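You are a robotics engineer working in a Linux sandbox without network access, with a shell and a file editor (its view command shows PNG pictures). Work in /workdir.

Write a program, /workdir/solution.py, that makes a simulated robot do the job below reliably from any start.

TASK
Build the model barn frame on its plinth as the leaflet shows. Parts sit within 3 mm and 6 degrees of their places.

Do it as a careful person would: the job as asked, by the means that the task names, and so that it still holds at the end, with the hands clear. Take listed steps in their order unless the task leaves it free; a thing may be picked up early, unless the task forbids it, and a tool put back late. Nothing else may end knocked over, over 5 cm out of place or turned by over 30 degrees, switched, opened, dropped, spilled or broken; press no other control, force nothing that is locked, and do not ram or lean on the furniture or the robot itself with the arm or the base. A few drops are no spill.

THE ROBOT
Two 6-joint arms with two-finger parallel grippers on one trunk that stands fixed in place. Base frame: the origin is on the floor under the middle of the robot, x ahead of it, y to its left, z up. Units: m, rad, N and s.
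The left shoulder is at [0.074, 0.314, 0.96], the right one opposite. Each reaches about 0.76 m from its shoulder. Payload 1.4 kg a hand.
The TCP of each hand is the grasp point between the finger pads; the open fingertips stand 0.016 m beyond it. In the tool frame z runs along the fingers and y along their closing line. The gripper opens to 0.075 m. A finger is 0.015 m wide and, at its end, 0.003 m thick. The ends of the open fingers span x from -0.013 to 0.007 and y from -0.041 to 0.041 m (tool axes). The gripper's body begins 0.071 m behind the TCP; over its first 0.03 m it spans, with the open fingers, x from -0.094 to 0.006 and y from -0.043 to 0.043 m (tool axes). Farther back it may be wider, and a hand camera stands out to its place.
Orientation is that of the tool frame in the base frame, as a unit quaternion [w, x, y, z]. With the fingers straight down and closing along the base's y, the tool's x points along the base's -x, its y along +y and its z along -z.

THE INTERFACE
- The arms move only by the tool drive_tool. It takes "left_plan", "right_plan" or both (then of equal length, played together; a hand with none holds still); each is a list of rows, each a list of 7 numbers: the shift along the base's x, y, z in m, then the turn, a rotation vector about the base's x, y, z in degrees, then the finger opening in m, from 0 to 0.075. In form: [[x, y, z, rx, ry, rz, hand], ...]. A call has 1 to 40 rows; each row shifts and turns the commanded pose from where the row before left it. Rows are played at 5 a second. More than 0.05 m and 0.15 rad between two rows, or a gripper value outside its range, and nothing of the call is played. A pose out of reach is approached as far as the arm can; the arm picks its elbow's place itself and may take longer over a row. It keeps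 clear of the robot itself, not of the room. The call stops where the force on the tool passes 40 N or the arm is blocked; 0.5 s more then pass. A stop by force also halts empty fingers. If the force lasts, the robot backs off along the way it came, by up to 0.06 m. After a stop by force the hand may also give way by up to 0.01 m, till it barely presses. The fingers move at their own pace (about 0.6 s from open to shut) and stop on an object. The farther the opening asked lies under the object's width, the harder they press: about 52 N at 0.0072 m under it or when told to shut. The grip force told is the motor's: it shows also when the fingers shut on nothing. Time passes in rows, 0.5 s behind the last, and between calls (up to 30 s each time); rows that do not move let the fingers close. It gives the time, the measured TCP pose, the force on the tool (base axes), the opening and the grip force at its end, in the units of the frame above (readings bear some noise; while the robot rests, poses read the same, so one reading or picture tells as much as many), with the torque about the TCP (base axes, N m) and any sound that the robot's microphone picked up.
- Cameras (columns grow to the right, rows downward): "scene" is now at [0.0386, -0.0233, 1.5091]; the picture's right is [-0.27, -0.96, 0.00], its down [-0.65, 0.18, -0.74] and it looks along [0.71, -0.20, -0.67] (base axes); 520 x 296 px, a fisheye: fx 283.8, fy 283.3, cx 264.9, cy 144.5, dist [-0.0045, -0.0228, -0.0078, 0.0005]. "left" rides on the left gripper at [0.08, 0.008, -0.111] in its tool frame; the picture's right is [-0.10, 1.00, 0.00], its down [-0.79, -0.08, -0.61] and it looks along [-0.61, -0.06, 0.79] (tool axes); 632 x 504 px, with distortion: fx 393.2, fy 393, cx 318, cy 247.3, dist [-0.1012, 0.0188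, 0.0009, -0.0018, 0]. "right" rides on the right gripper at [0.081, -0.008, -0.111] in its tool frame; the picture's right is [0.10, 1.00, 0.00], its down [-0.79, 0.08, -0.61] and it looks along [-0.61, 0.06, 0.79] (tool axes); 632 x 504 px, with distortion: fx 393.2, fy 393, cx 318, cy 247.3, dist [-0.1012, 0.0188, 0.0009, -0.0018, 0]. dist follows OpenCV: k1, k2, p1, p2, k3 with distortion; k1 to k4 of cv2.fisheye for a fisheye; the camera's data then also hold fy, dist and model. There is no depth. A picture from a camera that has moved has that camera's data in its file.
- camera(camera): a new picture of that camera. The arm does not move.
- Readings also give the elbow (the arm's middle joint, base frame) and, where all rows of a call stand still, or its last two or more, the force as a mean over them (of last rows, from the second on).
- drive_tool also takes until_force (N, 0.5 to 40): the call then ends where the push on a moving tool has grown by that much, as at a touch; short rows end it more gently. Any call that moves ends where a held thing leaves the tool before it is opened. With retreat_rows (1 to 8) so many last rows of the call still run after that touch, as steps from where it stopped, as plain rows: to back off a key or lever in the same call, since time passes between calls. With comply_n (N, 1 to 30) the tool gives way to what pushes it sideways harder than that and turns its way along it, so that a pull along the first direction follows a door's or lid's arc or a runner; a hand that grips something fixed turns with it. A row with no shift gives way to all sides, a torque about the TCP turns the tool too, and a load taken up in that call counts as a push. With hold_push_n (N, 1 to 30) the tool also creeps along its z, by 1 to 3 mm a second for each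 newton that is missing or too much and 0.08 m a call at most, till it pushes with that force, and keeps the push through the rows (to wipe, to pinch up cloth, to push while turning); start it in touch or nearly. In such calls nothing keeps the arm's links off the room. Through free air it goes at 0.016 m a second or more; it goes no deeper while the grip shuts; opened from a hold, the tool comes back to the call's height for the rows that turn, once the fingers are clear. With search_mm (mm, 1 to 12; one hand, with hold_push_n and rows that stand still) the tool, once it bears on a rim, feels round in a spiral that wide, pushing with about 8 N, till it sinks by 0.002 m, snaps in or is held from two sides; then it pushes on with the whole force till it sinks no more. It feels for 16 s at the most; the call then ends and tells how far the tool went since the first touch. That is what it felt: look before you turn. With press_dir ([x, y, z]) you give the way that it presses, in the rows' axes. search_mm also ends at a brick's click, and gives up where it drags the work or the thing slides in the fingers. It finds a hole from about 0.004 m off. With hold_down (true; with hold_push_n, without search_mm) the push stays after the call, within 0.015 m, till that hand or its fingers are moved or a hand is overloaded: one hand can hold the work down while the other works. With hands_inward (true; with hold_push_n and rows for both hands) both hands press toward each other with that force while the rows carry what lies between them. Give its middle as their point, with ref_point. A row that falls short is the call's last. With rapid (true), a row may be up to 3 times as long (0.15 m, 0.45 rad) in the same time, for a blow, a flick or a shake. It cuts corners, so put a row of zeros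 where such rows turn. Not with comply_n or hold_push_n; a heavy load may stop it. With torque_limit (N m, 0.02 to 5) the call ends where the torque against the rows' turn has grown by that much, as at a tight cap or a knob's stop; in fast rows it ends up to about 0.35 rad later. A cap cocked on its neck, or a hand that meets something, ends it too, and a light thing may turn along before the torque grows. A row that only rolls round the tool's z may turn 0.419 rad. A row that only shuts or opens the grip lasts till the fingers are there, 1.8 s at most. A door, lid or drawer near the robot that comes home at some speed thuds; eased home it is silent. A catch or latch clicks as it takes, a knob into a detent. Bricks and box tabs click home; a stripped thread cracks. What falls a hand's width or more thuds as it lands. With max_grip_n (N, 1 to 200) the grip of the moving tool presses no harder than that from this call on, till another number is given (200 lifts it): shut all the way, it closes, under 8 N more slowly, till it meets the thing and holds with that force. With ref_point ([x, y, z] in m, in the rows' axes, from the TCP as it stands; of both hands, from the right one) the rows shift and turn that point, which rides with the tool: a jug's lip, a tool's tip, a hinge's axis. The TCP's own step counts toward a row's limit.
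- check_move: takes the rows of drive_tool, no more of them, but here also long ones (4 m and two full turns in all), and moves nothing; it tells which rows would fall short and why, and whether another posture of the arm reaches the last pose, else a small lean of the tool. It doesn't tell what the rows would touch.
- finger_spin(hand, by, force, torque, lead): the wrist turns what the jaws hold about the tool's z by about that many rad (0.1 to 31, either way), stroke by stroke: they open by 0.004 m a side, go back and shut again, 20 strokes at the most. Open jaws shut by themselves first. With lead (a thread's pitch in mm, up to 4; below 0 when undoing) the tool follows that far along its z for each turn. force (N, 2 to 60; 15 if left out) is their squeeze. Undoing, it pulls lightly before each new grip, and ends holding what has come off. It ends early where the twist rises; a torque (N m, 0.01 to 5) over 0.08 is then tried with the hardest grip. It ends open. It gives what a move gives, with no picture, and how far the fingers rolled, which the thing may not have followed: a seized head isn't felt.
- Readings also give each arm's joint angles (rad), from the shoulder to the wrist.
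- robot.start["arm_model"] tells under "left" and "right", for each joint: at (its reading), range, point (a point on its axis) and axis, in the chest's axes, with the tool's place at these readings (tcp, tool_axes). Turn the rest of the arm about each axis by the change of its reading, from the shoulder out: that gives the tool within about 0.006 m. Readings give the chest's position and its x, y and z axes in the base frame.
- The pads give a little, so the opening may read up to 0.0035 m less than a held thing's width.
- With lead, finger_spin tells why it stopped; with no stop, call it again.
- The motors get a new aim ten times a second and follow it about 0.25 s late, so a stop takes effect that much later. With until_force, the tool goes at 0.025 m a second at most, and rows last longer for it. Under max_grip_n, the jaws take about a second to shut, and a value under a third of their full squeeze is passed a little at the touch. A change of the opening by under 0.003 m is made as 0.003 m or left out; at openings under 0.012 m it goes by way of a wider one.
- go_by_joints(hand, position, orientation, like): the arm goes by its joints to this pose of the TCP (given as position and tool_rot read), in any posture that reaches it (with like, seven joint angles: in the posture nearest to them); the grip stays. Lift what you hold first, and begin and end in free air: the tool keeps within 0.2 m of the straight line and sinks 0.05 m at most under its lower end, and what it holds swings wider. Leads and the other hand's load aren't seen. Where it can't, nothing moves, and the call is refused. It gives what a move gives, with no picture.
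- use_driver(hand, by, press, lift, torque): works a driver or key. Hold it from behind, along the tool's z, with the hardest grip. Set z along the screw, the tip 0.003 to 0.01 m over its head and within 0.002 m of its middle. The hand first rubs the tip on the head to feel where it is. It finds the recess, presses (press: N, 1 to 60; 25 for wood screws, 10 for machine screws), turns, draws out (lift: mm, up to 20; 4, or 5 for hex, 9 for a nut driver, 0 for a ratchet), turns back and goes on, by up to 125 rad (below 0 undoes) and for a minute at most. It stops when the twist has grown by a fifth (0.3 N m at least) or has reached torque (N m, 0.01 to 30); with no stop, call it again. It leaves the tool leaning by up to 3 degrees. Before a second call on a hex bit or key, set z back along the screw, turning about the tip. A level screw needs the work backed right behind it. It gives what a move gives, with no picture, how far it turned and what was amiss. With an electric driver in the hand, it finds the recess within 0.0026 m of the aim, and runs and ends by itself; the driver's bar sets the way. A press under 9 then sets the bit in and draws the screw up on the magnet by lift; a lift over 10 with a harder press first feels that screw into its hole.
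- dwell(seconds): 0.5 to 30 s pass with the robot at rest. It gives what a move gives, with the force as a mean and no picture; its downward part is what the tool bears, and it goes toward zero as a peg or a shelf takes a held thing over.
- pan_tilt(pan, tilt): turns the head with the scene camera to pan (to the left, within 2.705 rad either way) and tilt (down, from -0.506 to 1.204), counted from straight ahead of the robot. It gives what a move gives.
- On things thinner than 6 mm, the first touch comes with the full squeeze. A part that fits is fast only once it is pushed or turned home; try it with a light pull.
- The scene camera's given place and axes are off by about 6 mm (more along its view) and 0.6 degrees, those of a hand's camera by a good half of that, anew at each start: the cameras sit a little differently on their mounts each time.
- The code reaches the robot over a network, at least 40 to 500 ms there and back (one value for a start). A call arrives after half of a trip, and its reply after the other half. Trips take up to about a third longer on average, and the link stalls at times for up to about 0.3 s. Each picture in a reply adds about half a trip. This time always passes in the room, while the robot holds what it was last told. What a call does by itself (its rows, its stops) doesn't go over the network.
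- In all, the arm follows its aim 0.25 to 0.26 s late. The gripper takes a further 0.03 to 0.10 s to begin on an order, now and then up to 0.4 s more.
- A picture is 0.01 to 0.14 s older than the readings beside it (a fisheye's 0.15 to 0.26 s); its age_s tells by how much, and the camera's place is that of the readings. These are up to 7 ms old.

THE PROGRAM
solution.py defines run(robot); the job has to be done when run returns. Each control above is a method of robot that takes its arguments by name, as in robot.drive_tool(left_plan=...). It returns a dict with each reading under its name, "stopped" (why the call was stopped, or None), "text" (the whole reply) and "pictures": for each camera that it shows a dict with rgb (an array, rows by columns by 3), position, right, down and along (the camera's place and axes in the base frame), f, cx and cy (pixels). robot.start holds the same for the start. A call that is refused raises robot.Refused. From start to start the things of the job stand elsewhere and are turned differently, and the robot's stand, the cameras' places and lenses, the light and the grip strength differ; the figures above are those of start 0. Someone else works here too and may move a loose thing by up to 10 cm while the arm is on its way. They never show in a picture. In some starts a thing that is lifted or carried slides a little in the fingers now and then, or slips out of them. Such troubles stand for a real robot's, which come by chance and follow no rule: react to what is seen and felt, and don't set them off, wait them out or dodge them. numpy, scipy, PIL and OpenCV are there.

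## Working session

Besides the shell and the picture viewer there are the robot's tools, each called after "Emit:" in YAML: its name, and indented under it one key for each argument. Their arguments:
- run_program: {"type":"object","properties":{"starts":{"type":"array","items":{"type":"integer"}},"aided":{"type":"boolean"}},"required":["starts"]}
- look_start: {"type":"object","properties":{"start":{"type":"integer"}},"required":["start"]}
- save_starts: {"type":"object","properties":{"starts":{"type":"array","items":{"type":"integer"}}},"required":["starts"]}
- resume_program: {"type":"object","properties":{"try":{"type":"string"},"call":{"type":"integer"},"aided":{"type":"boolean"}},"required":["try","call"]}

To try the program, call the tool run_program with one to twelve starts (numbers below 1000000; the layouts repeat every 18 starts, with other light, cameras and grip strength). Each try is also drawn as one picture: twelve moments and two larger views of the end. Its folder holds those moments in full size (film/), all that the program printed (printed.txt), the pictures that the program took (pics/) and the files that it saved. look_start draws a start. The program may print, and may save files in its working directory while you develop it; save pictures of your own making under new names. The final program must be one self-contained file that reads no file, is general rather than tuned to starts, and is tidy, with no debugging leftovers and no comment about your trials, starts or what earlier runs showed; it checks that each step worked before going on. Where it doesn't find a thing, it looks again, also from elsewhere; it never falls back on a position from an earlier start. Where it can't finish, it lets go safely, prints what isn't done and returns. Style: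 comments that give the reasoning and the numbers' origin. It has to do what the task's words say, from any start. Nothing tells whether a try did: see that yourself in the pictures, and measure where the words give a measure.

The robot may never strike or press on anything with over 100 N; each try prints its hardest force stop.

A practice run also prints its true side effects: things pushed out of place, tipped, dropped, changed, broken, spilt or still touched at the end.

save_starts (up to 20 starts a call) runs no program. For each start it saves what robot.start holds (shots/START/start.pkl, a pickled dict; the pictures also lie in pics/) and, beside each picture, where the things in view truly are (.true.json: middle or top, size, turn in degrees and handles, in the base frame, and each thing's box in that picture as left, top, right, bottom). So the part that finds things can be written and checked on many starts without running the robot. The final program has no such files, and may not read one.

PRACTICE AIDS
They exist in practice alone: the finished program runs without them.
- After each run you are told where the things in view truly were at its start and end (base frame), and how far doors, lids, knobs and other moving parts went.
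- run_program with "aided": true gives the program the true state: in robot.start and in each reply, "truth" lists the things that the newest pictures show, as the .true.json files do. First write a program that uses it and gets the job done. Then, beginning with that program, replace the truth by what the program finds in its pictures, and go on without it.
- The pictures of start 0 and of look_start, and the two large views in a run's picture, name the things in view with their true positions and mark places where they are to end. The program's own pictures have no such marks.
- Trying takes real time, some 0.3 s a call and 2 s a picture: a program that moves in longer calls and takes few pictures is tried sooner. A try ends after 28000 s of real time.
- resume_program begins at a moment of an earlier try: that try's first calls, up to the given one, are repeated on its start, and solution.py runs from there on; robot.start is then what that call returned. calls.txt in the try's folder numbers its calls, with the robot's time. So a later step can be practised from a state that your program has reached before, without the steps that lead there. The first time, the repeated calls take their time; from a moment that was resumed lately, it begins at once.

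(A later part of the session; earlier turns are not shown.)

```bash
cd /workdir; cat prog/a_base.py prog/b_shapes.py
```

```text
"""Build the model barn frame: six posts, two wall plates, three trusses, two purlins, the ridge and the lantern.

The fits leave about 2 mm of lead-in, while the arms' readings are off by far more. So the program keeps a model
of every part, matches the models' edges to each picture, and lets one Kalman filter estimate the parts' poses
together with the errors of the arms and cameras. Each part is then picked, hovered over its place until the
picture shows it in line, lowered, and checked.

Poses are 4 x 4 matrices in metres. Shapes are written in millimetres, as measured in the hand cameras' pictures.
"""
import collections
import itertools

import cv2
import numpy as np
from scipy.spatial import ConvexHull
from scipy.spatial.transform import Rotation

MM = 1e-3
DEG = np.pi / 180
X, Y, Z = range(3)
RNG = np.random.default_rng(0)
inv = np.linalg.inv
norm = np.linalg.norm


class Setback(Exception):
    """A step did not work; the caller may try it another way."""


# ---------------------------------------------------------------------------------------------------- frames

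def frame(axes=np.eye(3), origin=(0, 0, 0)):
    T = np.eye(4)
    T[:3, :3], T[:3, 3] = axes, origin
    return T


def shift(x=0.0, y=0.0, z=0.0):
    return frame(origin=(x, y, z))


def turn(axis, angle):
    T, c, s = np.eye(4), np.cos(angle), np.sin(angle)
    i, j = (axis + 1) % 3, (axis + 2) % 3
    T[i, i], T[i, j], T[j, i], T[j, j] = c, -s, s, c
    return T


def carry(T, points):
    return np.asarray(points) @ T[:3, :3].T + T[:3, 3]


def rotvec(T):
    return Rotation.from_matrix(T[:3, :3]).as_rotvec()


def nudged(T, step):
    """T moved by step[:3] and turned about its own origin by step[3:], both in its parent's axes."""
    return frame(Rotation.from_rotvec(step[3:]).as_matrix() @ T[:3, :3], T[:3, 3] + step[:3])


def offset(T, goal):
    """The step that nudges T onto goal."""
    return np.r_[goal[:3, 3] - T[:3, 3], rotvec(goal @ inv(T))]


def adjoint(T):
    """Takes a small motion given in the frame T to the same motion about the parent's origin."""
    A = np.zeros((6, 6))
    A[:3, :3] = A[3:, 3:] = T[:3, :3]
    A[:3, 3:] = np.cross(T[:3, 3], T[:3, :3].T).T
    return A


def heading(T):
    return np.arctan2(T[1, 0], T[0, 0])


def unit(v):
    return v / (norm(v, axis=-1, keepdims=True) + 1e-12)


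# ------------------------------------------------------------------------------------------------ kinematics
# Lengths and ranges are those of robot.start["arm_model"], reduced to the six joints that move. The side is +1 for
# the left arm and -1 for the right one.

UPPER_ARM, FOREARM, WRIST_LINK, ELBOW_BEND, SHOULDER_OUT = 0.264, 0.2522, 0.0739, 0.2402, 0.02
WRIST_IN_TOOL = np.array([-0.044, 0, -0.1664])
JOINT_LOW = np.array([-2.583, -1.536, 0.035, -1.536, -1.536, -2.059])
JOINT_HIGH = np.array([2.583, 2.059, 3.054, 1.536, 1.536, 2.059])
JOINT_AXES = (Z, Y, Y, Y, X, Z)
LINKS = (shift(), shift(x=SHOULDER_OUT), shift(z=UPPER_ARM),
         turn(Y, -ELBOW_BEND) @ shift(z=FOREARM) @ turn(Y, ELBOW_BEND), shift(z=WRIST_LINK), shift())
FINGERS_DOWN, WIDE_OPEN = turn(Y, np.pi), 0.075
# With the hands out to the sides and pointing down, the head sees the whole table.
PARKED = {side: np.array([34 * side, 6, 104, 71, 0, 34 * side]) * DEG for side in (1, -1)}


def shoulder(side):
    return np.array([0.06, 0.3 * side, 0.96])


def joint_frames(side, q):
    frames, T = [], shift(*shoulder(side))
    for link, axis, angle in zip(LINKS, JOINT_AXES, q):
        T = T @ link @ turn(axis, angle)
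        frames.append(T)
    return frames


def tool_at(side, q):
    return joint_frames(side, q)[-1] @ shift(*-WRIST_IN_TOOL)


def joints_for(side, T, zero=0.0):
    """Joint angles for one or many tool poses, and the angle left to the nearest limit (below 0: out of reach).
    The limits hold for the motors, which read zero less than the true joints."""
    R = T[..., :3, :3]
    wx, wy, wz = np.moveaxis(T[..., :3, 3] + R @ WRIST_IN_TOOL - shoulder(side), -1, 0)
    swing = np.arctan2(wy, wx)
    c, s = np.cos(swing)[..., None], np.sin(swing)[..., None]
    out, across = c * R[..., 0, :] + s * R[..., 1, :], c * R[..., 1, :] - s * R[..., 0, :]
    slope = np.arctan2(out[..., 2], R[..., 2, 2]) % (2 * np.pi)
    r, z = np.hypot(wx, wy) - SHOULDER_OUT - WRIST_LINK * np.sin(slope), wz - WRIST_LINK * np.cos(slope)
    cos_elbow = (r * r + z * z - UPPER_ARM ** 2 - FOREARM ** 2) / (2 * UPPER_ARM * FOREARM)
    elbow = np.arccos(np.clip(cos_elbow, -1, 1))
    lift = np.arctan2(r, z) - np.arctan2(FOREARM * np.sin(elbow), UPPER_ARM + FOREARM * np.cos(elbow))
    q = np.stack([swing, lift, elbow + ELBOW_BEND, slope - lift - elbow - ELBOW_BEND,
                  -np.arcsin(np.clip(across[..., 2], -1, 1)), np.arctan2(across[..., 0], across[..., 1])], -1)
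    # A nearly straight elbow counts as a limit too: there a millimetre takes a large turn of the joints.
    motor = q - zero
    straight = 1.5 * (1 - np.maximum(cos_elbow, np.cos(np.maximum(motor[..., 2] - ELBOW_BEND, 0))))
    return q, np.minimum(np.minimum(motor - JOINT_LOW, JOINT_HIGH - motor).min(-1), straight)


# ---------------------------------------------------------------------------------------------------- shapes

ANY, MAT, STONE, BOARD, OAK, PINE, RED, BROWN, HOLE, WHITE, SLATE, FINGER, CASING, PAPER = range(14)


class Shape:
    """A union of convex solids, each given as (corner points in mm, material), with points along its edges and a
    skin of points on its faces."""

    def __init__(self, solids, spacing=2 * MM):
        self.planes, self.balls, self.materials, points, tangents, facets = [], [], [], [], [], []
        self.corners = [np.asarray(corners, float) * MM for corners, _ in solids]
        for corners, (_, material) in zip(self.corners, solids):
            hull = ConvexHull(corners)
            faces = hull.equations
            self.planes.append(faces[np.unique(np.round(faces * [1e3, 1e3, 1e3, 1e5]) + 0.0, True, axis=0)[1]])
            middle = (corners.min(0) + corners.max(0)) / 2
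            self.balls.append([*middle, norm(corners - middle, axis=1).max()])
            self.materials.append(material)
            facets += [(corners[triangle], face[:3], material) for triangle, face in zip(hull.simplices, faces)]
            for i, neighbours in enumerate(hull.neighbors):
                for j in neighbours:
                    if j > i and faces[i, :3] @ faces[j, :3] < 0.9999:
                        a, b = corners[np.intersect1d(hull.simplices[i], hull.simplices[j])]
                        count = max(1, round(norm(b - a) / spacing))
                        points.append(a + np.outer((np.arange(count) + 0.5) / count, b - a))
                        tangents.append(np.tile(unit(b - a), (count, 1)))
        self.balls, points, tangents = np.array(self.balls), np.vstack(points), np.vstack(tangents)
        # Where two solids join flush there is no edge: a ring of probes round it lies half or all in one material.
        u = unit(np.cross(tangents, [0.3, 0.5, 0.8]))
        v = np.cross(tangents, u)
        ring = np.stack([self.material_at(points + 0.25 * MM * (np.cos(a) * u + np.sin(a) * v))
                         for a in np.arange(16) * np.pi / 8 + 0.1], 1)
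        inside = (ring >= 0).sum(1)
        real = (inside % 8 > 0) | ((inside == 8) & ((ring == ring.max(1)[:, None]).sum(1) < 8))
        self.points, self.tangents = points[real], tangents[real]
        self.low, self.high = points.min(0), points.max(0)
        self.middle = (self.low + self.high) / 2
        self.radius = norm(points - self.middle, axis=1).max()
        self.outline = self.points[np.unique(np.round(self.points / (4 * MM)), True, axis=0)[1]]

        triangles, normals, materials = map(np.array, zip(*facets))
        areas = norm(np.cross(*(triangles[:, 1:] - triangles[:, :1]).swapaxes(0, 1)), axis=1) / 2
        k = RNG.choice(len(areas), 3000, p=areas / areas.sum())
        spots = np.einsum("ni,nij->nj", RNG.dirichlet([1, 1, 1], len(k)), triangles[k])
        # Rows of point, normal, material and area.
        self.skin = np.c_[spots, normals[k], materials[k], np.full(len(k), areas.sum() / len(k))]
        self.skin = self.skin[self.material_at(spots + 0.01 * MM * normals[k]) < 0]

    def material_at(self, points):
        found = np.full(len(points), -1)
        for planes, material in zip(self.planes, self.materials):
            found[(points @ planes[:, :3].T + planes[:, 3]).max(1) < 0] = material
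        return found

    def distance(self, points, limit):
        """A lower bound of the distance from the nearest of the points (below 0: inside), capped at limit."""
        points = points[((points > self.low - limit) & (points < self.high + limit)).all(1)]
        if len(points):
            apart = norm(np.clip(self.balls[:, :3], points.min(0), points.max(0)) - self.balls[:, :3], axis=1)
            for k in np.nonzero(apart < self.balls[:, 3] + limit)[0]:
                limit = min(limit, (points @ self.planes[k][:, :3].T + self.planes[k][:, 3]).max(1).min())
        return limit


def box(xs, ys, zs):
    return np.array(list(itertools.product(xs, ys, zs)), float)


def block(length, width, bottom, top, x=0, y=0):
    return box((x - length / 2, x + length / 2), (y - width / 2, y + width / 2), (bottom, top))


def prism(profile, width):
    return np.array([[x, y, z] for x, z in profile for y in (-width / 2, width / 2)], float)


def turned_part(profile, x=0):
    return np.array([[x + r * np.cos(a), r * np.sin(a), z] for r, z in profile for a in np.arange(12) * np.pi / 6])


def quarters(corners, which=range(4)):
    return [carry(turn(Z, k * np.pi / 2), corners) for k in which]


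def hole(x, z):
    """A bore is modelled as the dark disc that it shows."""
    return turned_part([(3.4, z - 1), (3.4, z + 0.05)], x), HOLE


SOCKETS = [(x, y) for y in (-48, 48) for x in (-96, 0, 96)]
HOLDERS = [(x, y) for x in (-112, -64) for y in (-55, 0, 55)]
RAILS = (0, 55, 110)


def plinth_shape():
    wall = [[r, s * r, z] for r, z in ((15, 14), (15, 30), (9.1, 30), (7.3, 26.8), (7.3, 14)) for s in (-1, 1)]
    return Shape([(block(240, 140, 0, 14), STONE)]
                 + [(w + [x, y, 0], STONE) for x, y in SOCKETS for w in quarters(wall)]
                 + [(block(66, 14, 14, 21.7, x, y), STONE) for x in (-48, 48) for y in (-48, 48)])


def rack_shape():
    wall = box((9, 13), (-13, 13), (8, 24))
    return Shape([(block(280, 180, 0, 8), BOARD)]
                 + [(w + [x, y, 0], OAK) for x, y in HOLDERS for w in quarters(wall)]
                 + [(block(4.6, 48, 8, 17, x + s), OAK) for x in RAILS for s in (-10.4, 10.4)])


def tray_shape():
    return Shape([(block(260, 260, 0, 8), BOARD)] + [(box((x - 5, x + 5), (-69, 124), (8, 17)), OAK) for x in (-55, 55)])


def leaflet_shape():
    """An A3 sheet that leans back by 30 degrees on its stand."""
    return Shape([(prism([(0, 0), (152, 260), (170, 0)], 425), PAPER)], spacing=8 * MM)


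def post_shape():
    return Shape([(np.vstack([block(14, 14, 1.5, 96), block(11, 11, 0, 2)]), OAK),
                  (turned_part([(3, 96), (3, 112.5), (1.1, 115)]), PINE)])


def truss_shape():
    half = ([(0, 60), (12, 60), (31.2, 43.5), (32.7, 39.3), (32.7, 26.5), (0, 54.5)],      # upper rafter
            [(32.7, 34), (32.7, 26.5), (49.6, 12), (68, 12), (48, 29.1), (41.8, 34)],      # lower rafter, purlin seat
            [(43.3, 28), (48, 28), (48, 43), (45, 43), (43.3, 40)],                        # the purlin's stop
            [(6.3, 57), (12, 57), (12, 69), (8, 69), (6.3, 66)])                           # cheek of the ridge slot
    return Shape([(block(136, 14, 0, 12), OAK), (block(10, 14, 12, 56), OAK)]
                 + [(solid, OAK) for profile in half for solid in quarters(prism(profile, 14), (0, 2))])


def beam_solids(width, height, material):
    """A beam 232 mm long with a notch under its middle."""
    beside_notch = prism([(7.5, 4.5), (7.5, 2), (9, 0), (116, 0), (116, 4.5)], width)
    return [(solid, material) for solid in [block(232, width, 4, height)] + quarters(beside_notch, (0, 2))]


def lantern_shape():
    leg = prism([(6.4, 9), (6.4, 2.5), (7.9, 0), (13, 0), (13, 9)], 26)
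    louvres = [s for z in (13.6, 17.6, 21.6, 25.6) for s in quarters(block(26.1, 16, z, z + 2), (0, 1))]
    return Shape([(block(26, 26, 9, 33), WHITE), (np.vstack([block(30, 30, 33, 34.6), [0, 0, 49]]), SLATE),
                  (turned_part([(1, 0.5), (2.5, 3), (2.5, 9)]), OAK)]
                 + [(solid, WHITE) for solid in quarters(leg, (1, 3))] + [(solid, HOLE) for solid in louvres])


def finger_shape(sign, with_carriage):
    """The finger on the tool's +y or -y side, shut. Only the FINGER solids are exact enough to match edges."""
    cuts = [box((back, 5.3), (-0.5 + 0.054 * (16.2 - z), outer), (z,))
            for z, back, outer in ((16.2, -4.8, 3), (-10, -30.3, 7.5), (-47, -64.5, 23.1), (-60.5, -94, 25))]
    solids = [(np.vstack(cuts[k:k + 2]), material) for k, material in enumerate((FINGER, FINGER, CASING))]
    if with_carriage:
        solids.append((box((-50, 5), (-34.7, 25), (-75, -62)), CASING))
    return Shape([(corners * [1, sign, 1], material) for corners, material in solids])


def hand_shape():
    """The gripper's rail and body, the wrist motors and the camera's stalk, with a little to spare."""
    return Shape([(box((-75, -12), (-50, 50), (-80, -60)), CASING), (box((-94, 6), (-43, 43), (-105, -71)), CASING),
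                  (box((-80, -8), (-36, 36), (-200, -105)), CASING), (box((-125, -80), (-33, 33), (-200, -135)), CASING),
                  (box((-8, 70), (-14, 14), (-135, -116)), CASING)], spacing=5 * MM)


SHAPES = {"plinth": plinth_shape(), "rack": rack_shape(), "tray": tray_shape(), "leaflet": leaflet_shape(),
          "post": post_shape(), "plate": Shape([(block(224, 14, 0, 10), PINE)] + [hole(x, z) for x in (-96, 0, 96) for z in (10, 0.9)]),
          "truss": truss_shape(), "purlin": Shape(beam_solids(10, 16, RED)),
          "ridge": Shape(beam_solids(12, 22, BROWN) + [hole(0, 22)]), "lantern": lantern_shape(),
          "hand": hand_shape(), "camera": Shape([(block(30, 30, -30, 2), CASING)])}
```

```bash
cd /workdir; cat prog/c_view.py prog/d_world.py
```

```text
# -------------------------------------------------------------------------------------------------- pictures

def camera_pose(picture):
    axes = np.c_[picture["right"], picture["down"], picture["along"]]
    return frame(Rotation.from_matrix(axes).as_matrix(), picture["position"])


# Each material's log(red / green), log(blue / green) and log(brightness), as measured in full light with the
# camera's cast taken off.
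COLOURS = {MAT: (-0.23, -0.13, 4.7), STONE: (0.04, -0.05, 5.15), BOARD: (-0.02, 0.05, 4.95), OAK: (0.27, -0.50, 4.95),
           PINE: (0.15, -0.33, 5.45), RED: (0.53, -0.38, 4.75), BROWN: (0.35, -0.29, 4.45), WHITE: (0.02, -0.04, 5.5),
           SLATE: (-0.05, 0.08, 4.65), PAPER: (0.0, 0.03, 5.5)}


class View:
    """One picture, with its lens and the body that stands for its camera."""

    def __init__(self, picture, camera):
        self.camera, self.rgb, self.told_pose = camera, picture["rgb"], camera_pose(picture)
        self.size = np.array(self.rgb.shape[1::-1])
        self.focal, self.centre = np.array([picture["f"], picture["fy"]]), np.array([picture["cx"], picture["cy"]])
        self.dist, self.fisheye = np.array(picture["dist"], float), picture["model"] == "fisheye"
        self.image = cv2.GaussianBlur(self.rgb.astype(np.float32), (0, 0), 0.7)
        self.edge_maps = {}

    def pixels(self, points, pose=None):
        """Where points of the base frame appear."""
        pose = self.camera.pose() if pose is None else pose
        local = (points - pose[:3, 3]) @ pose[:3, :3]
        x, k = local[..., :2] / np.maximum(local[..., 2:], 1e-3), self.dist
        r2 = (x * x).sum(-1, keepdims=True)
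        if self.fisheye:
            r = np.sqrt(r2) + 1e-9
            t = np.arctan(r)
            x = x / r * t * np.polyval([k[3], k[2], k[1], k[0], 1], t * t)
        else:
            a, b, r2 = x[..., :1], x[..., 1:], np.minimum(r2, 2.5)
            x = x * np.polyval([k[4], k[1], k[0], 1], r2) + np.concatenate(
                [2 * k[2] * a * b + k[3] * (r2 + 2 * a * a), k[2] * (r2 + 2 * b * b) + 2 * k[3] * a * b], -1)
        return x * self.focal + self.centre

    def rays(self, uv):
        """The unit rays through pixels, in the base frame."""
        lens = np.array([[self.focal[0], 0, self.centre[0]], [0, self.focal[1], self.centre[1]], [0, 0, 1]])
        flat = (cv2.fisheye if self.fisheye else cv2).undistortPoints(np.float64(uv).reshape(-1, 1, 2), lens, self.dist)
        return unit(np.c_[flat[:, 0], np.ones(len(flat))]) @ self.camera.pose()[:3, :3].T

    def holds(self, uv, border=4):
        return ((uv > border) & (uv < self.size - 1 - border)).all(-1)

    def flow(self, points):
        """Pixels per small motion of the points about the base frame's origin: shape (points, 2, 6)."""
        pose = self.camera.pose()
        uv = self.pixels(points, pose)
        g = np.stack([(self.pixels(points + 1e-5 * axis, pose) - uv) / 1e-5 for axis in np.eye(3)], -1)
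        return np.concatenate([g, np.cross(points[:, None], g)], -1)

    def sample(self, image, uv):
        uv = uv.astype(np.float32)
        return cv2.remap(image, uv[..., 0], uv[..., 1], cv2.INTER_LINEAR, borderMode=cv2.BORDER_REPLICATE)

    def likeness(self, image):
        """For each material, the log-likelihood of the image's colours."""
        log = np.log(image + 3 + 60 * (np.maximum(image - 200, 0) / 55) ** 3)       # the cameras flatten highlights
        colour = np.dstack([log[..., ::2] - log[..., 1:2], log.mean(2)])
        mat = (colour[..., 0] < -0.12) & (colour[..., 1] < -0.03) & (colour[..., 2] > 4)
        if mat.mean() > 0.03:
            self.camera.cast = np.median(colour[mat], 0) - COLOURS[MAT]
        # Dark and clipped pixels are less sure, shadows are yellower, and gloss and grain vary the saturation by 15 %.
        noise = 0.03 ** 2 + np.exp(-2 * colour[..., 2]) + 0.08 ** 2 * (image.max(2) > 250)
        fading = np.where(image[..., 1] > 235, 0.5, 0.25 if self.fisheye else 0.15)
        chroma, light = np.split(colour - self.camera.cast, [2], 2)
        chroma, light = chroma - np.clip((4.2 - light) / 0.8, 0, 1.5) * [0.05, -0.11], light[..., 0]
        likeness = np.zeros((PAPER + 1, *light.shape), np.float32)
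        for material, (red, blue, lit) in COLOURS.items():
            along, across = ((chroma - (red, blue)) @ unit(np.array(axis)) for axis in ((red, blue), (blue, -red)))
            wide = noise + fading ** 2 * (red ** 2 + blue ** 2)
            lit_or_shaded = np.exp(-0.5 * ((light - lit) / 0.17) ** 2) + 0.2 * (light < lit)
            likeness[material] = np.log1p(lit_or_shaded * np.exp(-0.5 * (along ** 2 / wide + across ** 2 / noise))
                                          / np.sqrt(wide * noise))
        return likeness

    def edge_map(self, reach):
        """For each of 8 directions, how near an edge of that direction is, fading out over about reach pixels."""
        if not self.edge_maps:
            # Gradients of the logarithm are the same in the arms' shadows as in full light.
            gx, gy = (cv2.Sobel(np.log(self.image + 12), cv2.CV_32F, *order) / 4 for order in ((1, 0), (0, 1)))
            xx, yy, xy = (cv2.GaussianBlur(v.mean(2), (0, 0), 0.8) for v in (gx * gx, gy * gy, gx * gy))
            angle, power = 0.5 * np.arctan2(2 * xy, xx - yy), np.hypot(xx - yy, 2 * xy)
            grid, step = np.dstack(np.indices(power.shape)[::-1]), np.dstack([np.cos(angle), np.sin(angle)])
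            crest = (power >= self.sample(power, grid + step)) & (power >= self.sample(power, grid - step))
            self.edge_maps[0] = [np.float32(crest * power / (power + 0.01)
                                            * np.clip(2 * np.cos(2 * angle - k * np.pi / 4) - 1, 0, 1)) for k in range(8)]
        if reach not in self.edge_maps:
            discs = [cv2.getStructuringElement(cv2.MORPH_ELLIPSE, (2 * round(r * reach) + 1,) * 2) for r in (0.5, 1, 1.5)]
            self.edge_maps[reach] = np.array([cv2.GaussianBlur(sum(cv2.dilate(m, d) for d in discs) / 3, (0, 0), reach / 3)
                                              for m in self.edge_maps[0]])
        return self.edge_maps[reach]


def cast(scene, origin, rays):
    """Depth, index in the scene, material and normal of what unit rays hit. The scene lists (shape, pose)."""
    depth, owner = np.full(len(rays), 9.0), np.full(len(rays), -1)
    material, normal = np.full(len(rays), ANY), np.zeros((len(rays), 3))

    def toward(ball, directions):
        """The rays that pass through a ball, given relative to the eye."""
        clear = ball[:3] @ ball[:3] - ball[3] ** 2
        return np.nonzero(directions @ ball[:3] > (np.sqrt(clear) if clear > 0 else -9))[0]

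    for index, (shape, T) in enumerate(scene):
        near = toward(np.r_[carry(T, shape.middle) - origin, shape.radius + 2 * MM], rays)
        local, eye = rays[near] @ T[:3, :3], (origin - T[:3, 3]) @ T[:3, :3]
        for planes, ball, stuff in zip(shape.planes, shape.balls, shape.materials) if len(near) else ():
            k = toward(ball - np.r_[eye, 0], local)
            if len(k):
                slope = planes[:, :3] @ local[k].T + 1e-12
                t = -(planes[:, :3] @ eye + planes[:, 3])[:, None] / slope
                entries = np.where(slope < 0, t, -9)
                enter, k = entries.max(0), near[k]
                hit = (enter < np.where(slope < 0, 9, t).min(0)) & (enter > 0) & (enter < depth[k])
                k = k[hit]
                depth[k], owner[k], material[k] = enter[hit], index, stuff
                normal[k] = planes[entries[:, hit].argmax(0), :3] @ T[:3, :3].T
    return depth, owner, material, normal


class Edges:
    """The points on the edges of some bodies that a view should show, and what lies on either side of each."""

    def __init__(self, view, bodies, scenery=()):
        self.view, self.bodies = view, bodies
        scene = [(body.shape, body.pose()) for body in [*bodies, *scenery]]
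        eye, own = view.camera.pose(), scene[:len(bodies)]
        owner = np.concatenate([np.full(len(shape.points), k) for k, (shape, _) in enumerate(own)])
        local = np.vstack([shape.points for shape, _ in own])
        points = np.vstack([carry(T, shape.points) for shape, T in own])
        tangents = np.vstack([shape.tangents @ T[:3, :3].T for shape, T in own])
        uv, rays = view.pixels(points, eye), unit(points - eye[:3, 3])
        keep = view.holds(uv) & (rays @ eye[:3, 2] > 0.5) & (np.abs((rays * tangents).sum(1)) < 0.99)
        owner, local, points, tangents, uv, rays = (a[keep] for a in (owner, local, points, tangents, uv, rays))

        # Two rays, half a pixel to either side, tell whether the edge is in sight and whether it makes a contrast.
        across, half, reach = unit(np.cross(rays, tangents)), 0.5 / view.focal[0], norm(points - eye[:3, 3], axis=1)
        hits = cast(scene, eye[:3, 3], np.vstack([rays + half * across, rays - half * across]))
        depth, seen, material, normal = (a.reshape(2, len(rays), *a.shape[1:]) for a in hits)
        slack = 0.4 * MM + 4 * half * reach
        in_sight = (depth.min(0) > reach - slack) & ((np.abs(depth - reach) < slack) & (seen == owner)).any(0)
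        crease = (normal[0] * normal[1]).sum(1) < 0.82
        step = np.abs(depth[0] - depth[1]) > 3 * MM + 2 * slack
        contrast = (material[0] != material[1]) | ((crease | step) & (material[0] != FINGER))
        along = unit(view.pixels(points + 1e-4 * tangents, eye) - uv)
        n = np.c_[along[:, 1], -along[:, 0]]
        n *= np.sign(((view.pixels(points + 1e-4 * across, eye) - uv) * n).sum(1))[:, None]

        # Points closer than 2.5 pixels would only repeat one another.
        keep = np.nonzero(in_sight & contrast & (material != CASING).all(0))[0]
        bearing = np.round(np.arctan2(n[keep, 1], n[keep, 0]) * 8 / np.pi).astype(int) % 8
        first = np.unique(np.floor(uv[keep] / 2.5) @ [4, 4000] + bearing // 2, return_index=True)[1]
        keep, self.bearing = keep[first], bearing[first]
        self.owner, self.local, self.normal, self.materials = owner[keep], local[keep], n[keep], material[:, keep]
        self.sharp = (crease | (material[0] != material[1]))[keep]

    def points(self):
        poses = np.array([body.pose() for body in self.bodies])[self.owner]
        return np.einsum("nij,nj->ni", poses[:, :3, :3], self.local) + poses[:, :3, 3]

    def measure(self, spread):
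        """How far along its normal each point's edge lies in the picture, and how credible that edge is."""
        uv, n = self.view.pixels(self.points()), self.normal
        steps = np.arange(-5, 5.01, 0.5)
        line = uv[:, None] + steps[:, None] * n[:, None]
        profile = sum(self.view.sample(self.view.image, line + side * n[:, None, ::-1] * [1, -1])
                      for side in (-1.2, 0, 1.2)) / 3
        ahead, behind = profile[:, 4:], profile[:, :-4]
        slope = norm(ahead - behind, axis=2)
        before, at, after = slope[:, :-2], slope[:, 1:-1], slope[:, 2:]
        peak = (at > before) & (at >= after)
        t = steps[3:-3] + peak * 0.25 * (before - after) / np.minimum(before - 2 * at + after, -1e-6)
        power = (((ahead - behind) / ((ahead + behind) / 2 + 12)) ** 2).mean(2)[:, 1:-1]
        weight = peak * power / (power + 0.01) * np.exp(-0.5 * (t / spread) ** 2)
        best = np.arange(len(t)), weight.argmax(1)
        return t[best], weight[best]

    def search(self, chosen, flow, covariance):
        """The small motion, drawn from the covariance, that lays the chosen points best onto the picture's edges."""
        view, uv, bearing = self.view, self.view.pixels(self.points()[chosen]), self.bearing[chosen]
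        values, vectors = np.linalg.eigh(covariance)
        root = vectors * np.sqrt(np.maximum(values, 0))
        lever = (flow @ root).reshape(-1, 6)

        def score(z, reach):
            u, v = np.round(uv + (z @ lever.T).reshape(len(z), -1, 2)).clip(0, view.size - 1).astype(int).T
            return view.edge_map(reach)[bearing[:, None], v, u].mean(0) - 0.002 * (z * z).sum(1)

        values, vectors = np.linalg.eigh(lever.T @ lever / len(uv))
        gain = np.sqrt(np.maximum(values, 1e-9))
        z = RNG.normal(size=(int(np.clip(4 * np.prod(1 + gain / 3), 200, 6000)), 6))
        z[0] = 0
        z = z[np.argsort(-score(z, 5))[:30]]
        for reach, pixels in ((5, 3), (5, 2), (2, 1.5), (2, 1), (2, 0.6), (2, 0.4)):
            trials = z[:, None] + (RNG.normal(size=(len(z), 24, 6)) * np.minimum(pixels / gain, 0.6)) @ vectors.T
            trials[:, 0] = z
            scores = score(trials.reshape(-1, 6), reach).reshape(len(z), -1)
            z = trials[np.arange(len(z)), scores.argmax(1)]
        return root @ z[scores.max(1).argmax()], scores.max()


# ------------------------------------------------------------------------------------------------- estimation

def spread(mm, degrees):
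    """Standard deviations of a pose: along three axes, then about them."""
    return np.r_[np.broadcast_to(mm, 3) * MM, np.broadcast_to(degrees, 3) * DEG]


Fit = collections.namedtuple("Fit", "count share")


class Body:
    """A thing whose pose is kept relative to its parent, so that it follows when the parent is found elsewhere."""

    def __init__(self, world, kind, parent, T, sigma, shape=None):
        self.world, self.kind, self.shape = world, kind, shape or SHAPES.get(kind)
        self.states = world.add(self, len(sigma))
        # A camera's colour cast; the pictures in a row that missed a thing; whether it has to be searched for.
        self.cast, self.misses, self.lost = np.zeros(3), 0, False
        self.attach(parent, T, sigma)

    def attach(self, parent, T, sigma, pivot=None):
        """Forget the pose and start afresh. The turns in sigma are about the pivot, a point of the parent."""
        self.parent, self.T, P = parent, T, self.world.P
        P[self.states], P[:, self.states] = 0, 0
        self.loosen(sigma, pivot)

    def loosen(self, sigma, pivot=None):
        root = np.diag(sigma) if pivot is None else adjoint(shift(*(pivot - self.T[:3, 3]))) * sigma
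        self.world.P[self.states, self.states] += root @ root.T

    def pose(self):
        return self.T if self.parent is None else self.parent.pose() @ self.T

    def middle(self):
        return carry(self.pose(), self.shape.middle)

    def within(self, other):
        return self is other or (self.parent is not None and self.parent.within(other))

    def lever(self):
        """The body's small motion about the base frame's origin, per state of the filter."""
        if self.parent is None:
            S, above = np.zeros((6, len(self.world.P))), np.eye(4)
        else:
            S, above = self.parent.lever(), self.parent.pose()
        S[:, self.states] = adjoint(above @ shift(*self.T[:3, 3]))
        return S

    def correct(self, step):
        self.T = nudged(self.T, step)


class World:
    """All bodies, and the covariance of their errors."""

    def __init__(self):
        self.bodies, self.P = [], np.zeros((0, 0))

    def add(self, body, count):
        self.bodies.append(body)
        self.P = np.pad(self.P, (0, count))
        return slice(len(self.P) - count, len(self.P))

    def correct(self, step):
        for body in self.bodies:
            if step[body.states].any():
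                body.correct(step[body.states])

    def save(self):
        return self.P.copy(), [dict(vars(body)) for body in self.bodies]

    def restore(self, saved):
        self.P = saved[0].copy()
        for body, state in zip(self.bodies, saved[1]):
            vars(body).update(state)

    def observe(self, view, bodies, scenery):
        """Fit the bodies to a picture. Returns, per body, the number of its edge points and the share found."""
        moved, none = np.zeros(len(self.P)), np.zeros((len(self.P),) * 2)
        edges = Edges(view, bodies, scenery)

        def move_to(step):
            self.correct(step - moved)
            moved[:] = step

        def narrowed(P, information):
            P = np.linalg.solve(np.eye(len(P)) + P @ information, P)
            return (P + P.T) / 2

        # First a wide search for each family of bodies that may lie more than a pixel off, the largest first:
        # what it tells about the camera narrows the search for the next.
        rough = self.P
        families = [(body, np.array([b.within(body) for b in bodies])) for body in self.bodies if body.kind != "table"]
        for body, members in sorted(families, key=lambda family: -family[1][edges.owner].sum()):
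            chosen = RNG.permutation(np.nonzero(members[edges.owner])[0])[:300]
            if len(chosen) < 25:
                continue
            S, flow = body.lever() - view.camera.lever(), view.flow(edges.points()[chosen])
            rows = np.einsum("ni,nij->nj", edges.normal[chosen], flow)
            H = rows.T @ rows / len(rows)
            if np.trace(H @ S @ rough @ S.T) > 1.2 ** 2:
                motion, score = edges.search(chosen, flow, S @ rough @ S.T)
                if score > 0.3:
                    rough = narrowed(rough, 8 * S.T @ H @ S)
                    move_to(moved + rough @ (8 * S.T @ H @ motion))
                    if motion @ H @ motion > 3 ** 2:
                        edges = Edges(view, bodies, scenery)

        # Then an iterated Kalman update on all edge points, each good to about a pixel, with outliers damped.
        information = none
        for width in (2, 1.4, 1, 0.8) if len(edges.owner) else ():
            if width == 1.4:
                edges = Edges(view, bodies, scenery)
            found, weight = edges.measure(width)
            rows = np.einsum("ni,nij->nj", edges.normal, view.flow(edges.points()))
            J, eye = np.zeros((len(rows), len(moved))), view.camera.lever()
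            for k in np.unique(edges.owner):
                J[edges.owner == k] = rows[edges.owner == k] @ (bodies[k].lever() - eye)
            found, step = found + J @ moved, moved
            for _ in range(3):
                trust = weight / (1 + (1.5 * (found - J @ step) / width) ** 2)
                information = J.T @ (J * trust[:, None])
                step = narrowed(self.P, information) @ (J.T @ (trust * found))
            move_to(step)
        self.P = narrowed(self.P, information)
        weight = edges.measure(0.8)[1]
        counts, sums = (np.bincount(edges.owner, w, len(bodies)) for w in (None, weight))
        return {body: Fit(count, found / max(count, 1)) for body, count, found in zip(bodies, counts, sums)}
```

```bash
cd /workdir; cat prog/d_xfind.py prog/e_arm.py
```

```text
# ---------------------------------------------------------------------------------------------------- finding

class Clues:
    """How much better each material would explain the pixels of a view than the known scene does. All is kept in the
    table's frame, which stays valid when the table is later found a little elsewhere."""

    def __init__(self, view, table, scene):
        self.view, self.step = view, 1 if view.fisheye else 2
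        size, eye = view.size // self.step, view.camera.pose()
        rays = view.rays((np.dstack(np.indices(size[::-1])[::-1]) + 0.5) * self.step - 0.5)
        depth, _, material, _ = cast([(body.shape, body.pose()) for body in scene], eye[:3, 3], rays)
        likeness = view.likeness(cv2.resize(view.image, size, interpolation=cv2.INTER_AREA)).reshape(PAPER + 1, -1)
        # The table's rim, the leaflet's drawings and the hands would only mislead.
        known = np.uint8(np.isin(material, list(COLOURS)) & (material != PAPER)).reshape(size[::-1])
        known = cv2.erode(known, np.ones((7, 7))).ravel()
        # A material has to beat the expected one, and must not fall far behind the likeliest.
        rival = np.maximum(likeness[material, np.arange(len(rays))], likeness.max(0) - 3)
        self.gain = np.clip((likeness - rival) / 3, -1, 1) * known
        self.eye, self.rays, self.depth = inv(table.pose()) @ eye, rays @ table.pose()[:3, :3], depth

    def worth(self, skin, poses):
        """The picture's area that confirms the skin at each of the poses, less the area that refutes it."""
        points = np.einsum("pij,nj->pni", poses[:, :3, :3], skin[:, :3], optimize=True) + poses[:, None, :3, 3]
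        uv, toward = self.view.pixels(points, self.eye), self.eye[:3, 3] - points
        index = np.int32((uv.clip(0, self.view.size - 2) + 0.5) // self.step) @ [1, self.view.size[0] // self.step]
        reach = norm(toward, axis=2)
        facing = np.maximum(((toward @ poses[:, :3, :3]) * skin[:, 3:6]).sum(2), 0) / reach
        area = facing * (self.eye[2, 3] / reach) ** 2 * self.view.holds(uv, 0) * (reach < self.depth[index] + 2 * MM)
        # On average a quarter of a body's skin faces the eye, so a perfect match is worth about 1.
        return 4 * (area * self.gain[skin[:, 6].astype(int), index]).mean(1)


class Relief:
    """The heights of the known things over the table, in cells of 3 mm."""

    def __init__(self, table, things):
        self.heights = np.zeros((400, 700), np.float32)
        for body in things:
            T = inv(table.pose()) @ body.pose()
            for corners in body.shape.corners:
                corners, cover = carry(T, corners), np.zeros_like(self.heights)
                cv2.fillConvexPoly(cover, cv2.convexHull(self.cells(corners)[:, ::-1].copy()), corners[:, 2].max())
                self.heights = np.maximum(self.heights, cover)
        # Shrunk by a cell, so that a part that only touches a neighbour does not seem to lie on it.
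        self.heights = cv2.erode(self.heights, np.ones((3, 3)))

    def cells(self, points):
        return np.int32(np.clip(points[..., :2] / (3 * MM) + [0, 350], 0, [399, 699]))

    def gaps(self, points, poses):
        """How far the points could sink together from each of the poses."""
        points = np.einsum("pij,nj->pni", poses[:, :3, :3], points, optimize=True) + poses[:, None, :3, 3]
        return (points[..., 2] - self.heights[tuple(np.moveaxis(self.cells(points), -1, 0))]).min(1)


# The ways in which a thing comes to rest on something flat, twins aside. The lantern lies on its eaves and a leg.
RESTS = {"post": [(X, 0), (X, 90)], "truss": [(X, 0), (X, 90)], "plate": [(X, 0), (X, 0), (X, 90)],
         "purlin": [(X, 0), (X, 0), (X, 90), (X, 180)], "ridge": [(X, 0), (X, 0), (X, 90), (X, 180)],
         "lantern": [(X, 0), (X, 86.5), (Y, 86.5)]}


def find(family, clues, relief, near, radius, upright=False, tilting=False):
    """Where a body, with what stands on it, explains the clues best: a few poses on the table, the best first.
    Poses are drawn so that they cover a telling pixel, and the better ones are improved by ever smaller changes."""
    body = family[0]
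    skin = np.vstack([np.c_[carry(T, b.shape.skin[:, :3]), b.shape.skin[:, 3:6] @ T[:3, :3].T, b.shape.skin[:, 6:]]
                      for b in family for T in [inv(body.pose()) @ b.pose()]])
    skin = skin[RNG.choice(len(skin), 600, p=skin[:, 7] / skin[:, 7].sum())]
    rests = np.array([turn(axis, angle * DEG) for axis, angle in ([(X, 0)] if upright else RESTS[body.kind])])
    feet = body.shape.outline[RNG.permutation(len(body.shape.outline))[:120]]

    def score(poses, rest, points):
        gaps = relief.gaps(feet, poses)
        if not tilting:
            poses[:, 2, 3] -= gaps
        # Floating, sinking and leaning count against a pose, but clear pictures can outweigh that.
        lean = norm(poses[:, 2, :3] - rest[:, 2, :3], axis=1)
        odd = np.minimum(np.abs(gaps) / 0.008, 1) + np.minimum(lean / 0.2, 1)
        far = (norm(poses[:, :2, 3] - near[:2], axis=1) / radius) ** 2
        return np.mean([clue.worth(skin[:points], poses) for clue in clues], 0) - 0.04 * (tilting * odd + far)

    poses, rest = [], rests[RNG.integers(len(rests), size=6000)]
    for clue, own in zip(clues, np.array_split(rest, len(clues))):
        far = norm((clue.eye[:3, 3] + clue.depth[:, None] * clue.rays - near)[:, :2], axis=1) / radius
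        odds = (np.maximum(clue.gain[skin[:40, 6].astype(int)], 0).mean(0) ** 2 + 1e-6) / (1 + far ** 4)
        pixel = RNG.choice(len(odds), len(own), p=odds / odds.sum())
        T = np.tile(np.eye(4), (len(own), 1, 1))
        T[:, :3, :3] = Rotation.from_euler("z", RNG.uniform(0, 2 * np.pi, len(own))).as_matrix() @ own[:, :3, :3]
        spot = np.einsum("pij,pj->pi", T[:, :3, :3], skin[RNG.integers(len(skin), size=len(own)), :3])
        rise = spot[:, 2] - (T[:, 2, :3] @ feet.T).min(1)
        reach = clue.depth[pixel] + rise / np.minimum(clue.rays[pixel, 2], -0.2)
        T[:, :3, 3] = clue.eye[:3, 3] + reach[:, None] * clue.rays[pixel] - spot
        poses.append(T)
    poses = np.vstack(poses)
    scores = score(poses, rest, 80)
    size = body.shape.high - body.shape.low
    for keep, scale, points in ((200, 1, 80), (120, 0.7, 120), (80, 0.5, 160), (50, 0.3, 250), (30, 0.2, 400),
                                (24, 0.12, 600), (16, 0.08, 600), (12, 0.05, 600), (12, 0.03, 600)):
        best = np.argsort(-scores)[:keep]
        poses, rest = np.repeat(poses[best], 16, 0), rest[best]
        steps = RNG.normal(size=(len(poses), 6)) * (RNG.random((len(poses), 6)) < 0.6) * scale
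        steps[::16] = 0
        middle = poses[:, :3, :3] @ body.shape.middle + poses[:, :3, 3]
        middle += np.einsum("pij,pj->pi", poses[:, :3, :3], steps[:, :3] * (0.01 + 0.2 * size))
        poses[:, :3, :3] = Rotation.from_rotvec(steps[:, 3:] * [tilting, tilting, 1] * 0.35).as_matrix() @ poses[:, :3, :3]
        poses[:, :3, 3] = middle - poses[:, :3, :3] @ body.shape.middle
        scores = score(poses, np.repeat(rest, 16, 0), points).reshape(-1, 16)
        poses, scores = poses[scores.argmax(1) + 16 * np.arange(len(rest))], scores.max(1)
    return poses[np.argsort(-scores)[:6]]


def mat_corners(view, height):
    """The corners of the green mat that covers the table, in mm."""
    likeness = view.likeness(view.image)
    mat = cv2.morphologyEx(np.uint8((likeness.argmax(0) == MAT) & (likeness[MAT] > 2)), cv2.MORPH_OPEN, np.ones((5, 5)))
    _, labels, stats, _ = cv2.connectedComponentsWithStats(mat)
    pixels = np.argwhere((mat > 0) & (stats[labels, cv2.CC_STAT_AREA] > 2000))
    if len(pixels) < 10000:
        raise Setback("the table is not in sight")
    rays, eye = view.rays(pixels[:, ::-1]), view.camera.pose()[:3, 3]
    return cv2.boxPoints(cv2.minAreaRect(np.float32((eye + rays * (height - eye[2]) / rays[:, 2:])[:, :2] / MM)))


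def table_shape(corners):
    return Shape([([(x, y, z) for x, y in corners for z in (-20, 0)], MAT)], spacing=0.02)
# ------------------------------------------------------------------------------------------------------- arms

class Arm(Body):
    """An arm as a body: its pose is the true tool's, its states are the errors of its joint readings."""

    # Zero errors grow toward the wrist (the hand is 2 to 6 degrees off), each gear has some play, and a rest of
    # about 2 mrad changes from place to place.
    ZERO = np.array([0.5, 0.5, 0.6, 2.5, 1.3, 2.5]) * DEG
    PLAY = np.array([0.3, 0.1, 0.1, 0.1, 0.15, 0.15]) * DEG
    REST = 0.002
    SAG = np.full(6, 0.6) * DEG
    # Friction keeps a sliding joint this far behind its aim; at the shoulder it grows with the load. Small steps stick
    # and slip, but a steady ramp repeats this lag to about 2 mrad.
    LAG = np.array([6, 23, 14, 12, 12, 9]) * 1e-3

    def __init__(self, world, robot, name):
        self.robot, self.name, self.side = robot, name, 1 if name == "left" else -1
        self.errors, self.motor, self.sense, self.held = np.zeros(24), None, np.zeros(6), None
        mount = Body(world, "mount", None, np.eye(4), spread(0, 0))
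        mount.loosen(spread(15, (0.25, 1, 0)), shoulder(self.side))
        super().__init__(world, "hand", mount, np.eye(4), np.r_[np.full(6, self.REST), self.ZERO, self.PLAY, self.SAG])
        self.fingers = [Body(world, "finger", self, np.eye(4), spread((0, 0.15, 0), 0), finger_shape(s, s == self.side))
                        for s in (1, -1)]
        self.opening, self.parked, self.hold = WIDE_OPEN, False, None
        # The trim is learned from every move: an offset of the commanded pose, and each joint's extra lag either way.
        self.trim, self.doubt = np.zeros(18), np.eye(18) * 0.004 ** 2
        self.anchor(robot.start)
        bracket = inv(self.told_pose(robot.start)) @ camera_pose(robot.start["pictures"][name])
        self.camera = Body(world, "camera", self, bracket, spread(3.5, 0.4))
        # The errors make up for one another so far that the fingertips lie within some millimetres of their readings.
        H = (adjoint(shift(*-self.T[:3, 3])) @ self.lever())[:3]
        world.P = world.P - world.P @ H.T @ inv(H @ world.P @ H.T + np.eye(3) * (4 * MM) ** 2) @ H @ world.P

    def told_pose(self, reply):
        w, x, y, z = reply[self.name + "_tool_rot"]
        return frame(Rotation.from_quat([x, y, z, w]).as_matrix(), reply[self.name + "_position"])

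    def motors(self, reply):
        a, s = reply[self.name + "_joint angles"], -self.side
        return np.array([s * a[0], a[1], a[3], a[4], s * (a[5] - np.pi / 2), s * a[6]])

    def read(self, reply):
        motor = self.motors(reply)
        if self.motor is not None and (motor != self.motor).any():
            kept, rest = 0.85 * np.exp(-norm(motor - self.motor) / 0.5), slice(self.states.start, self.states.start + 6)
            self.errors[:6] *= kept
            self.world.P[rest] *= kept
            self.world.P[:, rest] *= kept
            self.world.P[rest, rest] += (1 - kept ** 2) * self.REST ** 2 * np.eye(6)
        self.motor, self.width = motor, reply[self.name + "_grip_width"]
        for finger, sign in zip(self.fingers, (1, -1)):
            finger.attach(self, shift(y=sign * self.width / 2), spread((0, 0.15, 0), 0))
        self.correct(0)

    def terms(self, q, sense):
        """The joints' errors per state, in a posture and with each gear's play taken up in the given sense."""
        frames = joint_frames(self.side, q)
        weight_at = carry(frames[-1], [0.01, 0, 0.06])
        load = [np.cross(weight_at - T[:3, 3], [0, 0, -1]) @ T[:3, axis] / arm
                for T, axis, arm in zip(frames, JOINT_AXES, (1, 0.4, 0.25, 0.1, 0.05, 0.01))]
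        return np.hstack([np.eye(6), np.eye(6), np.diag(sense), np.diag(load)])

    def correct(self, step):
        self.errors = self.errors + step
        self.q = self.motor + self.terms(self.motor, self.sense) @ self.errors
        self.T = tool_at(self.side, self.q)

    def axes(self, q):
        """The tool's small motion about the base frame's origin, per turn of each joint."""
        return np.array([adjoint(T)[:, 3 + axis] for T, axis in zip(joint_frames(self.side, q), JOINT_AXES)]).T

    def lever(self):
        S = self.parent.lever()
        S[:, self.states] = adjoint(self.parent.T) @ self.axes(self.q) @ self.terms(self.motor, self.sense)
        return S

    def solids(self, T, width, load=None):
        """The shapes of the hand with its tool at T, and of a load given as (shape, pose in the tool's frame)."""
        pieces = [(finger.shape, shift(y=sign * width / 2)) for finger, sign in zip(self.fingers, (1, -1))]
        pieces += [(self.shape, np.eye(4)), (self.camera.shape, self.camera.T)] + ([load] if load else [])
        return [(shape, T @ place) for shape, place in pieces]

    def load(self):
        return self.held and (self.held.shape, self.held.T)

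    def tool(self, q):
        return self.parent.T @ tool_at(self.side, q)

    def solve(self, T):
        return joints_for(self.side, inv(self.parent.T) @ T, self.errors[6:12] + self.errors[18:] * [0, 1, 1, 0, 0, 0])

    def joints(self, T):
        q, margin = self.solve(T)
        if margin < 0.01:
            raise Setback("the pose is out of reach")
        return q

    def anchor(self, reply):
        """At the start and after a stop, the robot counts its rows from where the arm is."""
        self.read(reply)
        self.aim, self.way, self.trim[:6] = self.motor, np.zeros(6), 0
        self.doubt[:6, :6] += np.diag(spread(4, 0.5)) ** 2

    def send(self, aims, rest=2, **options):
        """Play one row for each of the joints' aims, and some rows of rest."""
        poses, steps = [tool_at(self.side, q) for q in [self.aim, *aims]], []
        for step in map(offset, poses, poses[1:]):
            count = int(max(norm(step[:3]) / 0.045, norm(step[3:]) / 0.145)) + 1       # a row's limits
            steps += [step / count] * count
        steps += [np.zeros(6)] * rest
        rows = [[*map(float, np.r_[step[:3], step[3:] / DEG]), float(self.opening)] for step in steps]
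        for first in range(0, len(rows), 40):
            reply = self.robot.drive_tool(**{self.name + "_plan": rows[first:first + 40]}, **options)
            if reply["stopped"] or any("reach" in key for key in reply):
                self.anchor(reply)
                raise Setback(f"the {self.name} arm stopped: {reply['stopped'] or 'out of reach'}")
        self.aim = [self.aim, *aims][-1]
        self.sense = np.tanh((self.aim - self.motors(reply)) / 0.005)
        self.read(reply)
        if self.held and self.opening == 0 and self.width < 4 * MM:
            raise Setback(f"the {self.held.kind} has left the fingers")

    def trim_terms(self, q):
        return np.hstack([inv(adjoint(shift(*-tool_at(self.side, q)[:3, 3])) @ self.axes(q)),
                          np.diag(self.way < 0), np.diag(self.way > 0)])

    def learn(self, miss, slid, noise):
        """Update the trim by what the sliding joints missed. The tool's height scatters by 2 mm from call to call."""
        H = self.trim_terms(self.q)[slid]
        self.doubt += np.diag(np.r_[spread(0.5, 0.03), np.full(12, 0.001)]) ** 2
        scatter = np.outer(H[:, Z], H[:, Z]) * 0.002 ** 2 + np.eye(len(H)) * noise ** 2
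        gain = self.doubt @ H.T @ inv(H @ self.doubt @ H.T + scatter)
        self.trim += gain @ miss[slid]
        self.doubt -= gain @ H @ self.doubt

    def move(self, path, rate, free=True):
        """Take the true arm through the postures in path, no joint faster than rate (rad a row). Only moves that end
        in free air teach the trim."""
        def aim_for(posture):
            terms = self.terms(posture, self.way)
            lag = self.LAG * self.way * [1, 0.15 + 0.85 * abs(terms[1, 19]), 1, 1, 1, 1]
            return posture - terms @ self.errors + lag + self.trim_terms(posture) @ self.trim

        aims, q = [self.aim], self.q
        for goal in path:
            # A joint that reverses has its friction taken up first, so that all joints set off together.
            way = np.where(np.abs(goal - q) > 0.004, np.sign(goal - q), self.way)
            if (way != self.way).any():
                self.way = way
                aims.append(aim_for(q))
            start, end = aims[-1], aim_for(goal)
            step = offset(tool_at(self.side, start), tool_at(self.side, end))
            count = int(max(np.abs(end - start).max() / rate, norm(step[:3]) / 0.03, np.abs(end - start).sum() / 0.14)) + 1
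            aims += list(np.linspace(start, end, count + 1)[1:])
            slid, q = np.abs(goal - q) > 0.015, goal
        self.send(aims[1:])
        if free and slid.any():
            self.learn(q - self.q, slid, 0.001 if rate < 0.012 else 0.004)

    def line(self, goal, rate=0.015, free=True):
        """Move the tool straight to goal, in pieces of 20 mm, over which the joints' arcs are straight enough."""
        start = self.pose()
        step = offset(start, goal)
        count = int(norm(step[:3]) / 0.02) + 1
        self.move([self.joints(nudged(start, step * (k + 1) / count)) for k in range(count)], rate, free)

    def run_up(self, goal):
        """The posture from which to creep to goal: every joint gets 20 mrad of steady sliding at least, and in the
        sense in which it will go on when the tool is lowered further."""
        q = self.joints(goal)
        down = q - self.joints(shift(z=0.012) @ goal)
        return q - np.where(np.abs(down) > 0.003, np.sign(down), self.side) * np.maximum(np.abs(down), 0.02)

    def creep(self, goal):
        """Reach goal to about half a millimetre, from 12 mm above."""
        start, end = self.run_up(goal), self.joints(goal)
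        if np.abs(start - self.q).max() > 0.008:
            self.move([start], 0.03)
        self.move([end], min(np.abs(end - start).max() / 5.5, 0.01))

    def grip(self, opening, force=40):
        self.opening = opening
        self.send([], rest=5, max_grip_n=force)

    def haul(self, goal):
        """Drag what the hand grips to goal. Under some 10 N the soft joints trail by centimetres, so their aims are
        pushed on until they follow. The strain is taken off again at the end, or the hand would leap when it opens."""
        start, push = self.pose(), np.zeros(6)
        step = offset(start, goal)
        count = int(norm(step[:3]) / 0.015 + norm(step[3:]) / 0.12) + 1
        for k in range(1, count + 12):
            wanted = nudged(start, step * min(k / count, 1))
            left = offset(self.pose(), goal)
            if norm(left[:2]) < 4 * MM and abs(left[5]) < 2 * DEG:
                break
            aim = self.joints(wanted) - self.q + self.motor + push
            self.send(np.linspace(self.aim, aim, 5)[1:], rest=0)
            push = np.clip(push + 0.6 * np.clip(self.joints(wanted) - self.q, -0.08, 0.08), -0.4, 0.4)
        self.send(np.linspace(self.aim, self.motor, 12)[1:])
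        self.way = np.zeros(6)
```

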